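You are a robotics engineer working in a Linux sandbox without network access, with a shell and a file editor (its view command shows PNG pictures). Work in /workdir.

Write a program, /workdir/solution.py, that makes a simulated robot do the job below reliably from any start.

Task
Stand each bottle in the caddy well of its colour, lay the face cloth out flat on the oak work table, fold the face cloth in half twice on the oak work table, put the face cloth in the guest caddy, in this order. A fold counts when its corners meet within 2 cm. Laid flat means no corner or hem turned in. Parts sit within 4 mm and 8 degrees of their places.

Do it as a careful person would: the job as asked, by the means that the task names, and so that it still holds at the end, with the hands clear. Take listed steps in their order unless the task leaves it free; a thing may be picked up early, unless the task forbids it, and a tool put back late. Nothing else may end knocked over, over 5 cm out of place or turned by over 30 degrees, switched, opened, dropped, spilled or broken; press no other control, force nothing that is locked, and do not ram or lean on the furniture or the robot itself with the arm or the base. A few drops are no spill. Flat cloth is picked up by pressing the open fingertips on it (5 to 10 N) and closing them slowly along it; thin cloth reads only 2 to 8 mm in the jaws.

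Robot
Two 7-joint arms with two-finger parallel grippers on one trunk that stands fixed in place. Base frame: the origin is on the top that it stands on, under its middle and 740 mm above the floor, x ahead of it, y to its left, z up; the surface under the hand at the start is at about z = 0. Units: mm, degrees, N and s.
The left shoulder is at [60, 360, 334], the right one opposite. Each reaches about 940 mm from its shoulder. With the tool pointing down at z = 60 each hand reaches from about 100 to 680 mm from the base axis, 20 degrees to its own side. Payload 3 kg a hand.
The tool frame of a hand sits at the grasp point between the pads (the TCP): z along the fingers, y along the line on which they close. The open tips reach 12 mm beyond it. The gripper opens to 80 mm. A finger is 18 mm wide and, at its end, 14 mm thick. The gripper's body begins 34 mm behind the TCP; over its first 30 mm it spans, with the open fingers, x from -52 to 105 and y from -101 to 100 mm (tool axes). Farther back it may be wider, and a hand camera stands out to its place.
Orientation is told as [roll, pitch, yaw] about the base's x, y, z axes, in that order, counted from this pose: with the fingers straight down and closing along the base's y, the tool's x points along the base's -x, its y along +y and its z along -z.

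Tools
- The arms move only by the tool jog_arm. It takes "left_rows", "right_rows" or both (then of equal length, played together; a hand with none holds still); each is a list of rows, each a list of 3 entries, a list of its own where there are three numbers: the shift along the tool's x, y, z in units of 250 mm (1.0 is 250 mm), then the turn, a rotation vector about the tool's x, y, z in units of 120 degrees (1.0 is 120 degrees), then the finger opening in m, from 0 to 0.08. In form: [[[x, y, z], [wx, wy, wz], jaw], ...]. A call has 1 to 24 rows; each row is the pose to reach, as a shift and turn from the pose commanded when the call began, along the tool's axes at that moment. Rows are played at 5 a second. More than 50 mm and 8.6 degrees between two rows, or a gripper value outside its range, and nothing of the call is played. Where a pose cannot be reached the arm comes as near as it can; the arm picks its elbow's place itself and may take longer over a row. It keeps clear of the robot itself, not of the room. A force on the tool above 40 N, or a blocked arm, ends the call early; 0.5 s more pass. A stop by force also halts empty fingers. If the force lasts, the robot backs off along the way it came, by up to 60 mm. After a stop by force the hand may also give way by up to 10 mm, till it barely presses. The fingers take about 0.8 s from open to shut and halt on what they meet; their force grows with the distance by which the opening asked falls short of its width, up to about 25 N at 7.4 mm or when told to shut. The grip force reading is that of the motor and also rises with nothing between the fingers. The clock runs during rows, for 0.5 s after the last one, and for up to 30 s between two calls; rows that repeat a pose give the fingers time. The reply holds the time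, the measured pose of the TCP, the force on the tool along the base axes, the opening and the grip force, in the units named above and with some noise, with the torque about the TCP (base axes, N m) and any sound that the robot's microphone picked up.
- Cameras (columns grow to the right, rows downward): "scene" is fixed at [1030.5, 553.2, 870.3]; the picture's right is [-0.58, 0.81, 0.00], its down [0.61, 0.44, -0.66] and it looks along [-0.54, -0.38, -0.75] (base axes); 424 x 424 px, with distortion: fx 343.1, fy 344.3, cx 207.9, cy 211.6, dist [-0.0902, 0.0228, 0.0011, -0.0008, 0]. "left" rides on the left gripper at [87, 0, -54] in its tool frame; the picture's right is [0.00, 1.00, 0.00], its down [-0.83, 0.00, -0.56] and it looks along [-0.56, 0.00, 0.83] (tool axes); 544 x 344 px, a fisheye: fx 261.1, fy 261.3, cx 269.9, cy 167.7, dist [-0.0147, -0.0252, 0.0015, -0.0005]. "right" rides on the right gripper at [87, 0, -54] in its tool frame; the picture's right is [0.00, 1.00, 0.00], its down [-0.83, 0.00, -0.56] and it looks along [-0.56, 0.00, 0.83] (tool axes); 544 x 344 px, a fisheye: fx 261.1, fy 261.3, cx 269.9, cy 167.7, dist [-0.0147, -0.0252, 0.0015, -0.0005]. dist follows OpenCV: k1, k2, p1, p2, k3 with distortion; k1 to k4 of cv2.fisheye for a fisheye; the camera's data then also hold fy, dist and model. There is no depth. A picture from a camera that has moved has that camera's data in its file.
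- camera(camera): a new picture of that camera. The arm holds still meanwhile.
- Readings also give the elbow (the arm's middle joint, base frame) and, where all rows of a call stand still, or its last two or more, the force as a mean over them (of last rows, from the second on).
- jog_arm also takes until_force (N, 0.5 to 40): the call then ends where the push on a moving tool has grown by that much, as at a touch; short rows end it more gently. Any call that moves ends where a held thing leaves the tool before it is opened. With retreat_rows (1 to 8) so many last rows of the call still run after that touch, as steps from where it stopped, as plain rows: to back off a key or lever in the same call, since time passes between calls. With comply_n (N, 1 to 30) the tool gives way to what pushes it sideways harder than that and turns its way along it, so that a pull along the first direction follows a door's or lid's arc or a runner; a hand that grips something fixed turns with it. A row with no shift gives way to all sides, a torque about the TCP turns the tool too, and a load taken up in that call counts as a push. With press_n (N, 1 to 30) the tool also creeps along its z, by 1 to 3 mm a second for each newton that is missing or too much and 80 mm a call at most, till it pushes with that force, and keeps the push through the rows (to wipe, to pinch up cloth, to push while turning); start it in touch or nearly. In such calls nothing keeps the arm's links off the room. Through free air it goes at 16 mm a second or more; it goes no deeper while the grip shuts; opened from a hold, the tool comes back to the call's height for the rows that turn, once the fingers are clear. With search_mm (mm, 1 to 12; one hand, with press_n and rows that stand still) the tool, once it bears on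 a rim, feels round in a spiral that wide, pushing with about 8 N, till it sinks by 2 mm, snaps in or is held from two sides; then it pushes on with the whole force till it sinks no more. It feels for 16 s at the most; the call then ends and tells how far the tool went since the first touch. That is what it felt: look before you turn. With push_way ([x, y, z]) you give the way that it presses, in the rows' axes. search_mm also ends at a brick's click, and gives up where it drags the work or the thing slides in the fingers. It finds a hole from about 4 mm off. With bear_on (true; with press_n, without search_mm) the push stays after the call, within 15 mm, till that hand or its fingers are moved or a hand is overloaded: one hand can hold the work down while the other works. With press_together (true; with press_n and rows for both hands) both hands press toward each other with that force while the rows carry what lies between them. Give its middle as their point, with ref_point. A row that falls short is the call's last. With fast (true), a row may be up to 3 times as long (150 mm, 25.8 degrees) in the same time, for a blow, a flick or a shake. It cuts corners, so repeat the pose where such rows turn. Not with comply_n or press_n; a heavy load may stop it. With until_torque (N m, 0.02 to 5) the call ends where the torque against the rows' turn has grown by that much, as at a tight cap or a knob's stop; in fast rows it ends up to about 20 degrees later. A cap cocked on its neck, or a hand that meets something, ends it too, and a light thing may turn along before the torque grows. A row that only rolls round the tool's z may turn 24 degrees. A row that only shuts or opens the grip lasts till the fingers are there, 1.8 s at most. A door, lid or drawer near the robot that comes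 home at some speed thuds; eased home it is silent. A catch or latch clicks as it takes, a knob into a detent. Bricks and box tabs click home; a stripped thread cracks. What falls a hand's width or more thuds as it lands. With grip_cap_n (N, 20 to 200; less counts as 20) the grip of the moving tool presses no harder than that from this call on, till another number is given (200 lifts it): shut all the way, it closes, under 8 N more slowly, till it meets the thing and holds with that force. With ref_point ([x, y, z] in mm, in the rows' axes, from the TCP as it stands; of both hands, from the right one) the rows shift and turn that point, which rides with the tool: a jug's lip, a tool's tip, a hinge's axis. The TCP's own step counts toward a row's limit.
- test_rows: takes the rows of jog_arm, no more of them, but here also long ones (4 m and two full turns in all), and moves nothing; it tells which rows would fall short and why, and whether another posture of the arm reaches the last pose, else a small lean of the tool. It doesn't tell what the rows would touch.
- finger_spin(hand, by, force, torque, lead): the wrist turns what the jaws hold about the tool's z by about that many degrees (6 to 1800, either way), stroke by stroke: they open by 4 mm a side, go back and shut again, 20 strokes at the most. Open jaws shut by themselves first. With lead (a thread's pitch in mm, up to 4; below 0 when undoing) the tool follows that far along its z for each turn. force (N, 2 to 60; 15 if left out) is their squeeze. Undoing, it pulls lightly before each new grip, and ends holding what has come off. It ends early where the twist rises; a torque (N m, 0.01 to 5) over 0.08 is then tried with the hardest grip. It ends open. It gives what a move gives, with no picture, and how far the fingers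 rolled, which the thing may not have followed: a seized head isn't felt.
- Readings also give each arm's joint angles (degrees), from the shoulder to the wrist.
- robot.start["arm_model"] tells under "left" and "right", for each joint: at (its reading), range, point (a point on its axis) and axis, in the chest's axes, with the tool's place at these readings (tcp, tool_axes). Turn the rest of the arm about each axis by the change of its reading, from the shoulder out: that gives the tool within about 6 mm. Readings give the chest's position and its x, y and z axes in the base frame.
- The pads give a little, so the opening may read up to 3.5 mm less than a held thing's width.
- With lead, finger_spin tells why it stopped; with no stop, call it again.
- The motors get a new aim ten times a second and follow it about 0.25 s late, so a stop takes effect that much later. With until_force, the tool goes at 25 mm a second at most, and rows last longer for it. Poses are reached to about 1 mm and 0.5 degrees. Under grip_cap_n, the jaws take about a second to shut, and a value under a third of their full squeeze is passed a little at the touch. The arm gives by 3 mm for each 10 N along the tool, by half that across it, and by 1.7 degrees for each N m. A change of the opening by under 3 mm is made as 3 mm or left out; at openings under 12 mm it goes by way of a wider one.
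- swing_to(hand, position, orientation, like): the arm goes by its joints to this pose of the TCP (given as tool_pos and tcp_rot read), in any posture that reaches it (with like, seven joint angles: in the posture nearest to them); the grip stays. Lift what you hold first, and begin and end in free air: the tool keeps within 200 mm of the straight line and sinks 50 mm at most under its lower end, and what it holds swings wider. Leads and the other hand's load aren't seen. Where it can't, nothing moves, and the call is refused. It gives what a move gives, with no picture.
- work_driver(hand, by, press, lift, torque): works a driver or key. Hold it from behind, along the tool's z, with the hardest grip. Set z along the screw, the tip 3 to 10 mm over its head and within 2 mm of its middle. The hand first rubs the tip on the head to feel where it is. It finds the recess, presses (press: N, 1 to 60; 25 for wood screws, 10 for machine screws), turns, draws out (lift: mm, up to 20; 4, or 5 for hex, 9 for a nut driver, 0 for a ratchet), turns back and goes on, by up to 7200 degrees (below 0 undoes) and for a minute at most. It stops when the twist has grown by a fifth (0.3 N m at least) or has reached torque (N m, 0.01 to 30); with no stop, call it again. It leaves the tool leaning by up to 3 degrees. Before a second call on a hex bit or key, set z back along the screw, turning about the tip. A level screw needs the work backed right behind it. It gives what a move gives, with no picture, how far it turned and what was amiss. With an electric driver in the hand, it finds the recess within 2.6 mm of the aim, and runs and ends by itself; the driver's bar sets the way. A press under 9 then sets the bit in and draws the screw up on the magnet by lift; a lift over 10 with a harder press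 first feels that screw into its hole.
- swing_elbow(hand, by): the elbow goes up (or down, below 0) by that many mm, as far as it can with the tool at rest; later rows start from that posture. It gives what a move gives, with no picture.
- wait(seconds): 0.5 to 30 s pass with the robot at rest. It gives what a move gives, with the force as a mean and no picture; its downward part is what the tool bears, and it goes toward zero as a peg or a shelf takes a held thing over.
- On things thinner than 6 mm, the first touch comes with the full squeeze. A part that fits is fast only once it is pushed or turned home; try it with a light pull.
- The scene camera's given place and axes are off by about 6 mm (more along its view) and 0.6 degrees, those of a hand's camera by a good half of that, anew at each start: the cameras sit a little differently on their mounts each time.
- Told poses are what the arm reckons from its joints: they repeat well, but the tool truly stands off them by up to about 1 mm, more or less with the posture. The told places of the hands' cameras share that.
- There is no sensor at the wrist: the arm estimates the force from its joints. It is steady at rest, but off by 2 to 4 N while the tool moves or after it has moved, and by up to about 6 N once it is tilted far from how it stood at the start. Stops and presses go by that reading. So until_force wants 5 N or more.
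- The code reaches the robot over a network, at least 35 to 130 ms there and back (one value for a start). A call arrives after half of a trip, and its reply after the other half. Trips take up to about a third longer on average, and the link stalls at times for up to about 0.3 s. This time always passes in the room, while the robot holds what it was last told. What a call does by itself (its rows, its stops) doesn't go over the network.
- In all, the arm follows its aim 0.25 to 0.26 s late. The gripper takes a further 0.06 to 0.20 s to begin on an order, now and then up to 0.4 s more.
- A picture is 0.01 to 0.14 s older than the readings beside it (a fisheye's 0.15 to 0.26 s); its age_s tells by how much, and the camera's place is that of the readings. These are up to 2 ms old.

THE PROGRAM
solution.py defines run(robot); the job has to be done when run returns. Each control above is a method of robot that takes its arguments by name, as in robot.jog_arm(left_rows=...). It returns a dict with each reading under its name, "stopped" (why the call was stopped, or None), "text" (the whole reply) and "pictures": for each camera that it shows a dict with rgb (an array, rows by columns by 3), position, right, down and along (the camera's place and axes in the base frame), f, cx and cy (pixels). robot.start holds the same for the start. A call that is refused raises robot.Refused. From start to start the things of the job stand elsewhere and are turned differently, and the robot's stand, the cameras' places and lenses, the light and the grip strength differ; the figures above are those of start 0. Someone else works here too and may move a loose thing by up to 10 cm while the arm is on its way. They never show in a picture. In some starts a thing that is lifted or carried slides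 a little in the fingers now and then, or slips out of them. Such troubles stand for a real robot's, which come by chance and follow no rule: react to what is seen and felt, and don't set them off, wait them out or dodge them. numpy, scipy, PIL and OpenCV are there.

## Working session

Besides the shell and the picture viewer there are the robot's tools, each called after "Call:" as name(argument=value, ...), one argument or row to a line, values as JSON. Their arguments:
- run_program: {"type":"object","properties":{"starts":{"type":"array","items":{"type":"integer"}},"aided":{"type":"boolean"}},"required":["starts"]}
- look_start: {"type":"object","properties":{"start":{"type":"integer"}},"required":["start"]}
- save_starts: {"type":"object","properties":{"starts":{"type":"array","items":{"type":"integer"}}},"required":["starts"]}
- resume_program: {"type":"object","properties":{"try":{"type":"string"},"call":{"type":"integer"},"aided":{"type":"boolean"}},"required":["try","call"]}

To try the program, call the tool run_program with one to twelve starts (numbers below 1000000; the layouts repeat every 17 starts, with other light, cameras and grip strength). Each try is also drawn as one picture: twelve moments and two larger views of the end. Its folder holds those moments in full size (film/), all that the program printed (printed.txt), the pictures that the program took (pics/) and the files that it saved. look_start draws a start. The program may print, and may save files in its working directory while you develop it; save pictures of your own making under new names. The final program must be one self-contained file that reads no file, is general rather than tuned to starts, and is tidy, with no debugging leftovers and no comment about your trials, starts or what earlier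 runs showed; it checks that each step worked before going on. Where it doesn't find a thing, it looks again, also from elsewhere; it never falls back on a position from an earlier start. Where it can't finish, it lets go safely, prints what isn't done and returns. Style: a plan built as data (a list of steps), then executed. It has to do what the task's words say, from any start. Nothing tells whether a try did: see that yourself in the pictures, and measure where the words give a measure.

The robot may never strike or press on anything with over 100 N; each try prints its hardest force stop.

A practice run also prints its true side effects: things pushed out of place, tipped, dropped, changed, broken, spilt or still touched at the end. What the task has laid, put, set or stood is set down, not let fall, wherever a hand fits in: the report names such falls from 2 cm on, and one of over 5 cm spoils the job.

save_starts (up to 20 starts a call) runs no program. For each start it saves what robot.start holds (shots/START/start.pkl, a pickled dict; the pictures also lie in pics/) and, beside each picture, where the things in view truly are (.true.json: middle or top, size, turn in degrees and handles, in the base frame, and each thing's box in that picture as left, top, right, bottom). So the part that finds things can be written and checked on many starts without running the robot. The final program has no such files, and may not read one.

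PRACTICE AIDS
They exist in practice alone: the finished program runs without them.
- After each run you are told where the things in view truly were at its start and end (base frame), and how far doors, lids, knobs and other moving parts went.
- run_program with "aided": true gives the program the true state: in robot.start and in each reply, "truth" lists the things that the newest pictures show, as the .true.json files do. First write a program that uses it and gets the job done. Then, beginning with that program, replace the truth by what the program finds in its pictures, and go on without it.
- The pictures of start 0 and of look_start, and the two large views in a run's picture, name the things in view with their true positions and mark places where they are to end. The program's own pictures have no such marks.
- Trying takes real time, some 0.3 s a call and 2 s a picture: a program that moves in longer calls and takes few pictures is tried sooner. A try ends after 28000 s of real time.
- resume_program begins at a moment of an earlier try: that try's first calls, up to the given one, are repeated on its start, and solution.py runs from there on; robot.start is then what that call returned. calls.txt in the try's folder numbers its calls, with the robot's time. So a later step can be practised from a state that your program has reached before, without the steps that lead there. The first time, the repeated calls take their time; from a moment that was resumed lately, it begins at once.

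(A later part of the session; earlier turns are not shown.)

View /tmp/flat.png

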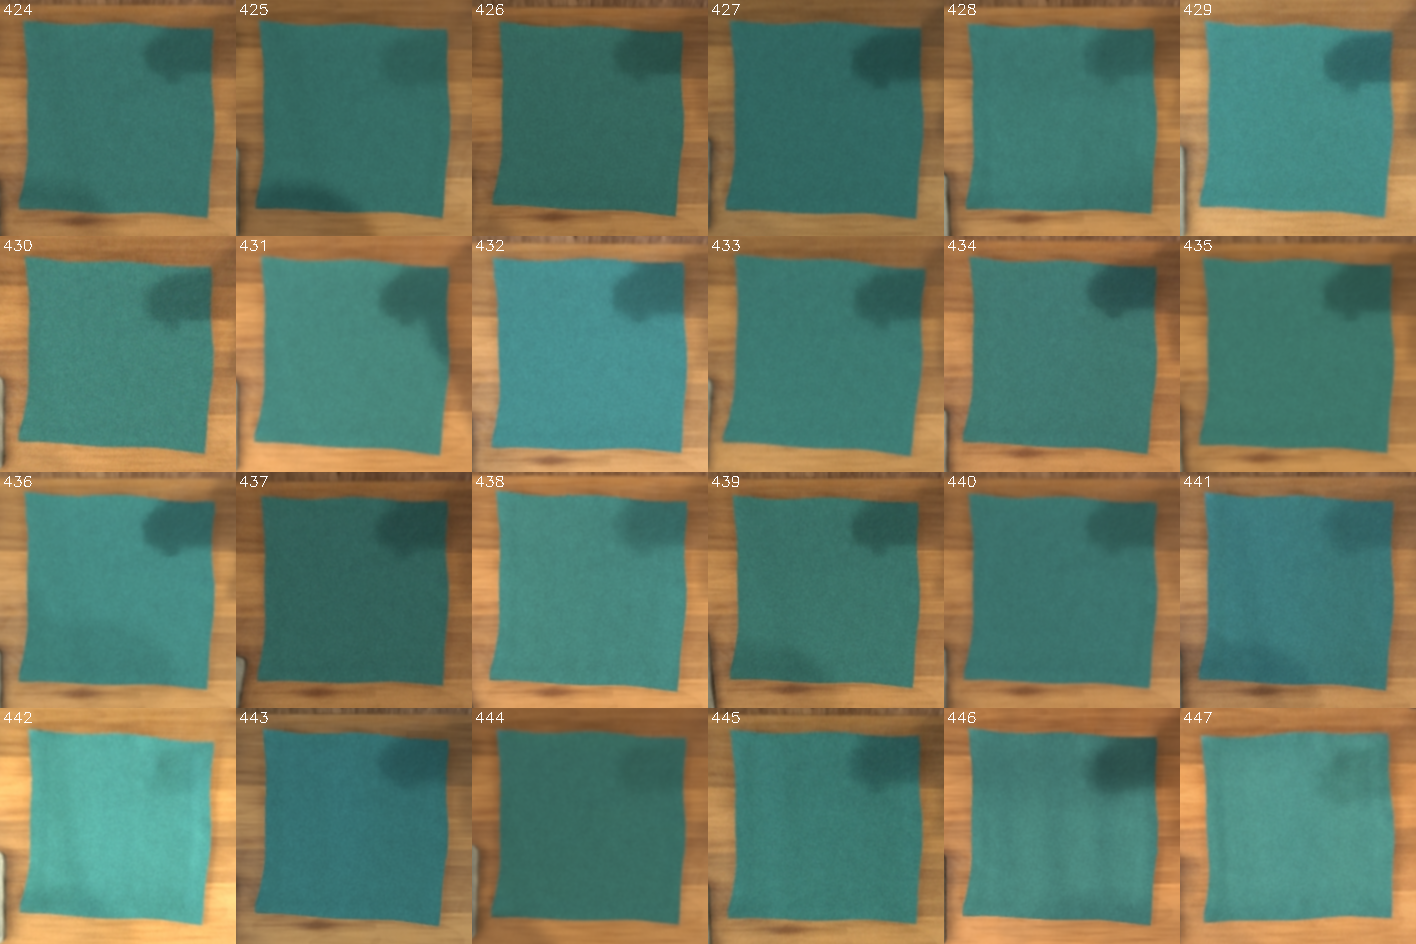

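View /tmp/half.png

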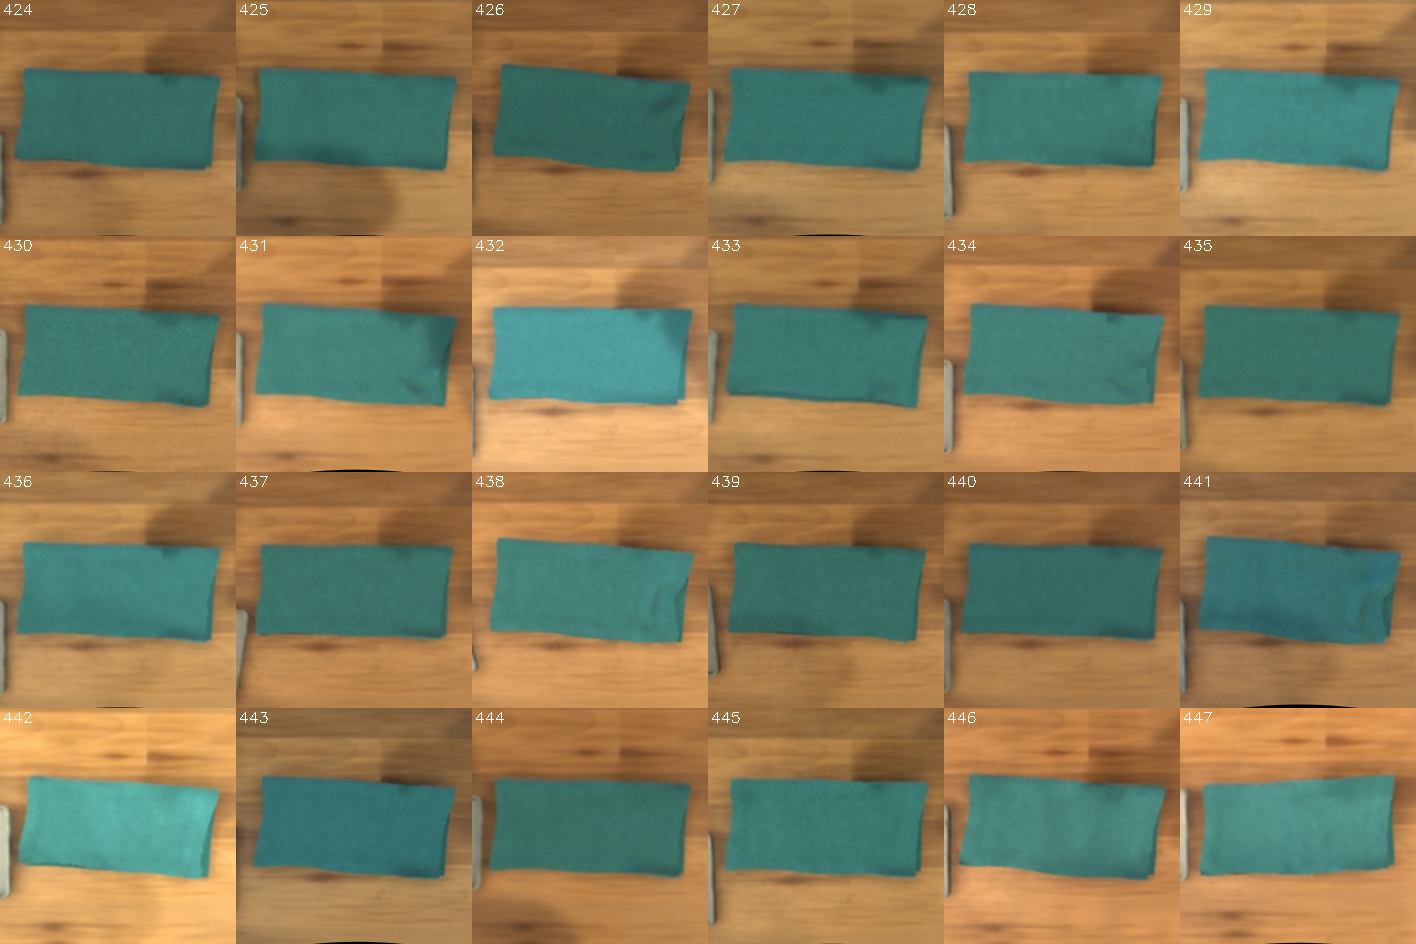

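```bash
cd /workdir; cmp solution.py runs/056_start447/solution.py && cmp solution.py runs/055_start424/solution.py && echo same; sed -n 1,60p runs/056_start442/calls.txt | cut -c1-170; echo; grep -c . runs/05[56]_start*/printed.txt | grep -v ":1$"; grep -l -i "search_mm" runs/05[56]_start*/calls.txt; grep -n -i -E "trial|practice|start [0-9]|debug|earlier|truth|pickle|open\(" solution.py; sed -n '/^@dataclass\nclass Step/,$p' solution.py | head -3; tail -62 solution.py
```

```text
same
1 3.3 s jog_arm
2 3.4 s camera
3 8.4 s jog_arm
4 8.5 s camera
5 11.3 s jog_arm
6 11.5 s camera
7 15.2 s jog_arm
8 15.3 s camera
9 17.4 s jog_arm
10 17.4 s camera
11 22.7 s jog_arm
12 22.8 s camera
13 30.1 s jog_arm
14 30.2 s camera
15 32.4 s jog_arm
16 34.9 s jog_arm
17 36.1 s jog_arm
18 37.3 s jog_arm
19 38.6 s jog_arm
20 40.2 s jog_arm
21 45.0 s jog_arm
22 45.1 s camera
23 46.9 s jog_arm
24 48.1 s jog_arm
25 49.3 s jog_arm
26 50.5 s jog_arm
27 51.6 s jog_arm
28 68.8 s jog_arm
29 70.3 s jog_arm
30 70.4 s camera
31 74.3 s jog_arm
32 76.2 s jog_arm
33 77.8 s jog_arm
34 79.4 s jog_arm
35 83.3 s jog_arm
36 83.4 s camera
37 88.5 s jog_arm
38 88.6 s camera
39 90.7 s jog_arm
40 92.9 s jog_arm
41 94.1 s jog_arm
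42 95.4 s jog_arm
43 96.6 s jog_arm
44 98.2 s jog_arm
45 102.0 s jog_arm
46 102.2 s camera
47 103.9 s jog_arm
48 105.2 s jog_arm
49 106.4 s jog_arm
50 107.6 s jog_arm
51 110.7 s jog_arm
52 112.1 s jog_arm
53 113.5 s jog_arm
54 113.6 s camera
55 118.6 s jog_arm
56 118.7 s camera
57 120.7 s jog_arm
58 123.1 s jog_arm
59 124.4 s jog_arm
60 125.7 s jog_arm

runs/055_start426/printed.txt:2
runs/055_start431/printed.txt:3
runs/055_start435/printed.txt:2
runs/056_start436/printed.txt:3
runs/056_start439/printed.txt:2
349:            trial = Caddy(caddy.middle, yaw, caddy.colours)
350:            inner, outer = (view.at(view.log, at_height(trial.point(*(border[:, :2] + d * border[:, 2:]).T) + shifts, WELL_TOP))
396:        trial = Caddy(p[6:8], p[8], caddy.colours)
397:        off = [np.linalg.norm(view.on_level(rim, WELL_TOP) - trial.point(0.0, left), axis=1) - p[9] for view, left, rim in rims]
517:            for trial in guess.look_alikes(view.origin):
518:                found, bottle = fit_bottle(view, trial, trial.freedom(), (12, 7, 4, 2.5))
568:        def misfit(trial_amounts):
569:            trial = bottle.moved(moves, trial_amounts)
570:            off = ((view.project(trial.foot + np.outer(heights, trial.axis) + around) - edges) * normal).sum(1)
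571:            return np.concatenate([span / 3 * np.arctan(off[used] * 3 / span), 2 * trial_amounts / sizes])
        end = pose(self.outline.middle - 4 * out + 38 * left, STROKE_HEIGHT, self.caddy.yaw, 20)
        start = shifted(end, np.maximum(lag - (2, 6), 0) @ np.array([out, -1.3 * left]))
        rig.travel({"right": at_level(start, 70)}, 70, jaw=30, rest=0)
        rig.move({"right": start}, step=10, rest=2)
        rig.move({"right": end}, step=3, rest=2)
        rig.move({"right": at_level(end, 70)}, step=15)


# ---------------------------------------------------------------- the plan

@dataclass
class Step:
    name: str
    action: Callable
    holds: Callable         # looks whether the step's result holds
    tries: int


def make_plan(rig):
    bottles = BottleWork(rig)
    cloth = ClothWork(rig, bottles)
    count = len(HUES)
    return [
        Step("find the caddy", bottles.find_the_caddy, bottles.found_caddy, 3),
        *(Step(f"stand bottle {n} of {count} in its well", bottles.stand_a_bottle, partial(bottles.have_stood, n), 24)
          for n in range(1, count + 1)),
        Step("look over the wells", bottles.look_over_wells, partial(bottles.have_stood, count), 4),
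        Step("find the cloth", cloth.survey, cloth.found, 4),
        Step("lay the cloth out flat", cloth.spread, cloth.lies_flat, 36),
        Step("fold the cloth in half", cloth.fold_once, cloth.is_halved, 8),
        Step("fold it in half again", cloth.fold_again, cloth.is_quartered, 8),
        Step("slide it beside the caddy", cloth.slide_to_caddy, cloth.is_beside_caddy, 5),
        Step("put it in the caddy", cloth.stow, cloth.is_in_caddy, 4),
        Step("square up its layers", cloth.square_up, cloth.is_squared_up, 4),
        Step("take the hands clear", rig.park, rig.parked, 3),
    ]


def run(robot):
    """Work through the plan. Where a step's result doesn't hold, go on from the last result that still does."""
    rig = Rig(robot)
    plan, done = make_plan(rig), 0
    try:
        while done < len(plan):
            step = plan[done]
            if not step.tries:
                raise Failure(f"no success with: {step.name}")
            step.tries -= 1
            try:
                step.action()
            except Setback as setback:
                print(f"{step.name}: {setback}")
                rig.let_go()
            if step.holds():
                done += 1
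                continue
            while done and not plan[done - 1].holds():
                done -= 1
        print("The job is done.")
    except (Failure, Setback, robot.Refused, ValueError, cv2.error) as trouble:
        rig.let_go()
        print(f"Stopped: {trouble}. Not done: " + "; ".join(step.name for step in plan[done:]) + ".")
```

View /workdir/runs/056_start442/film.png

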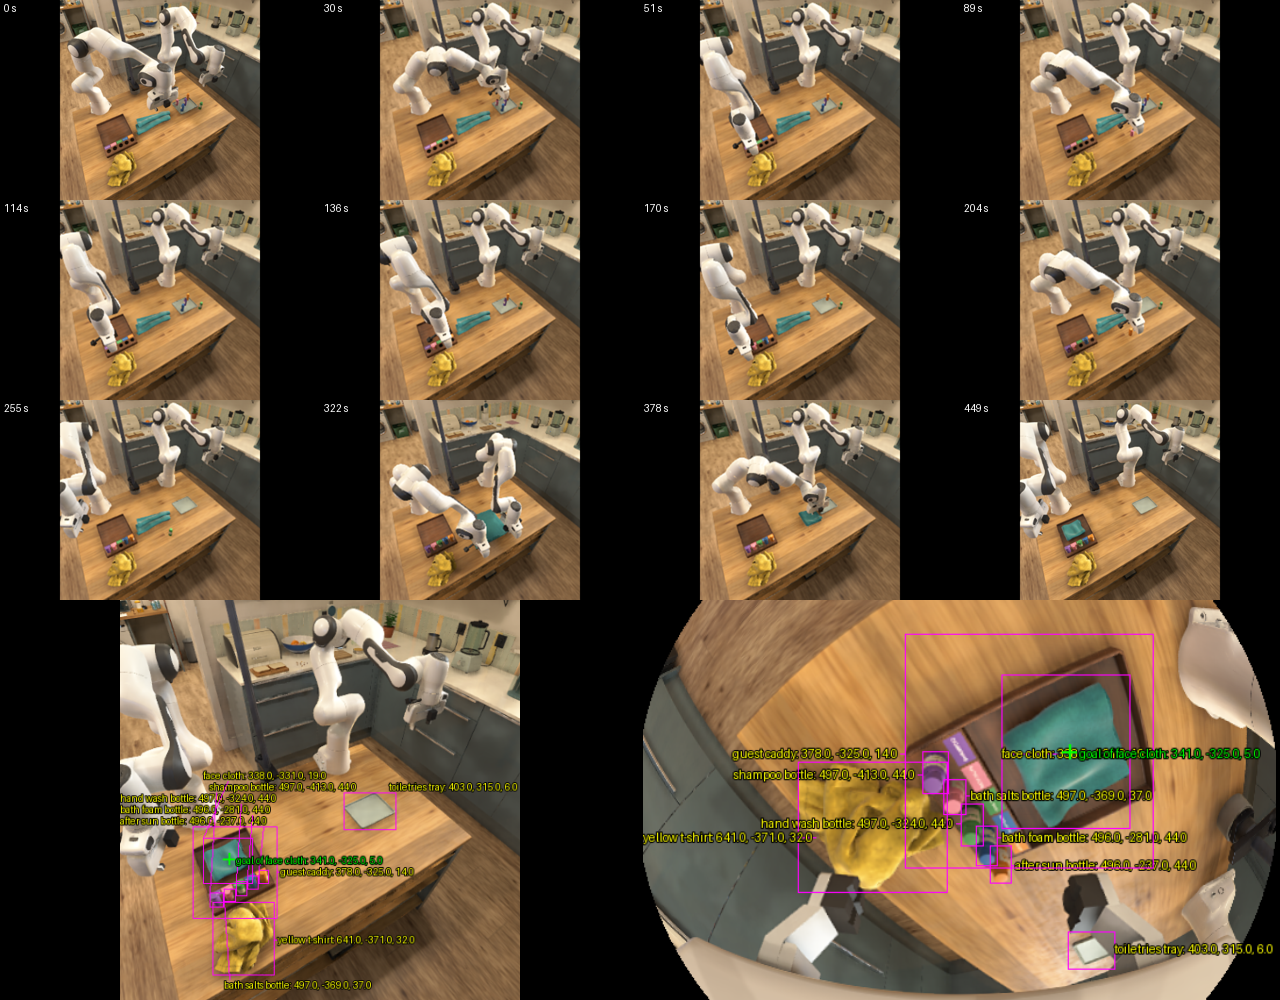

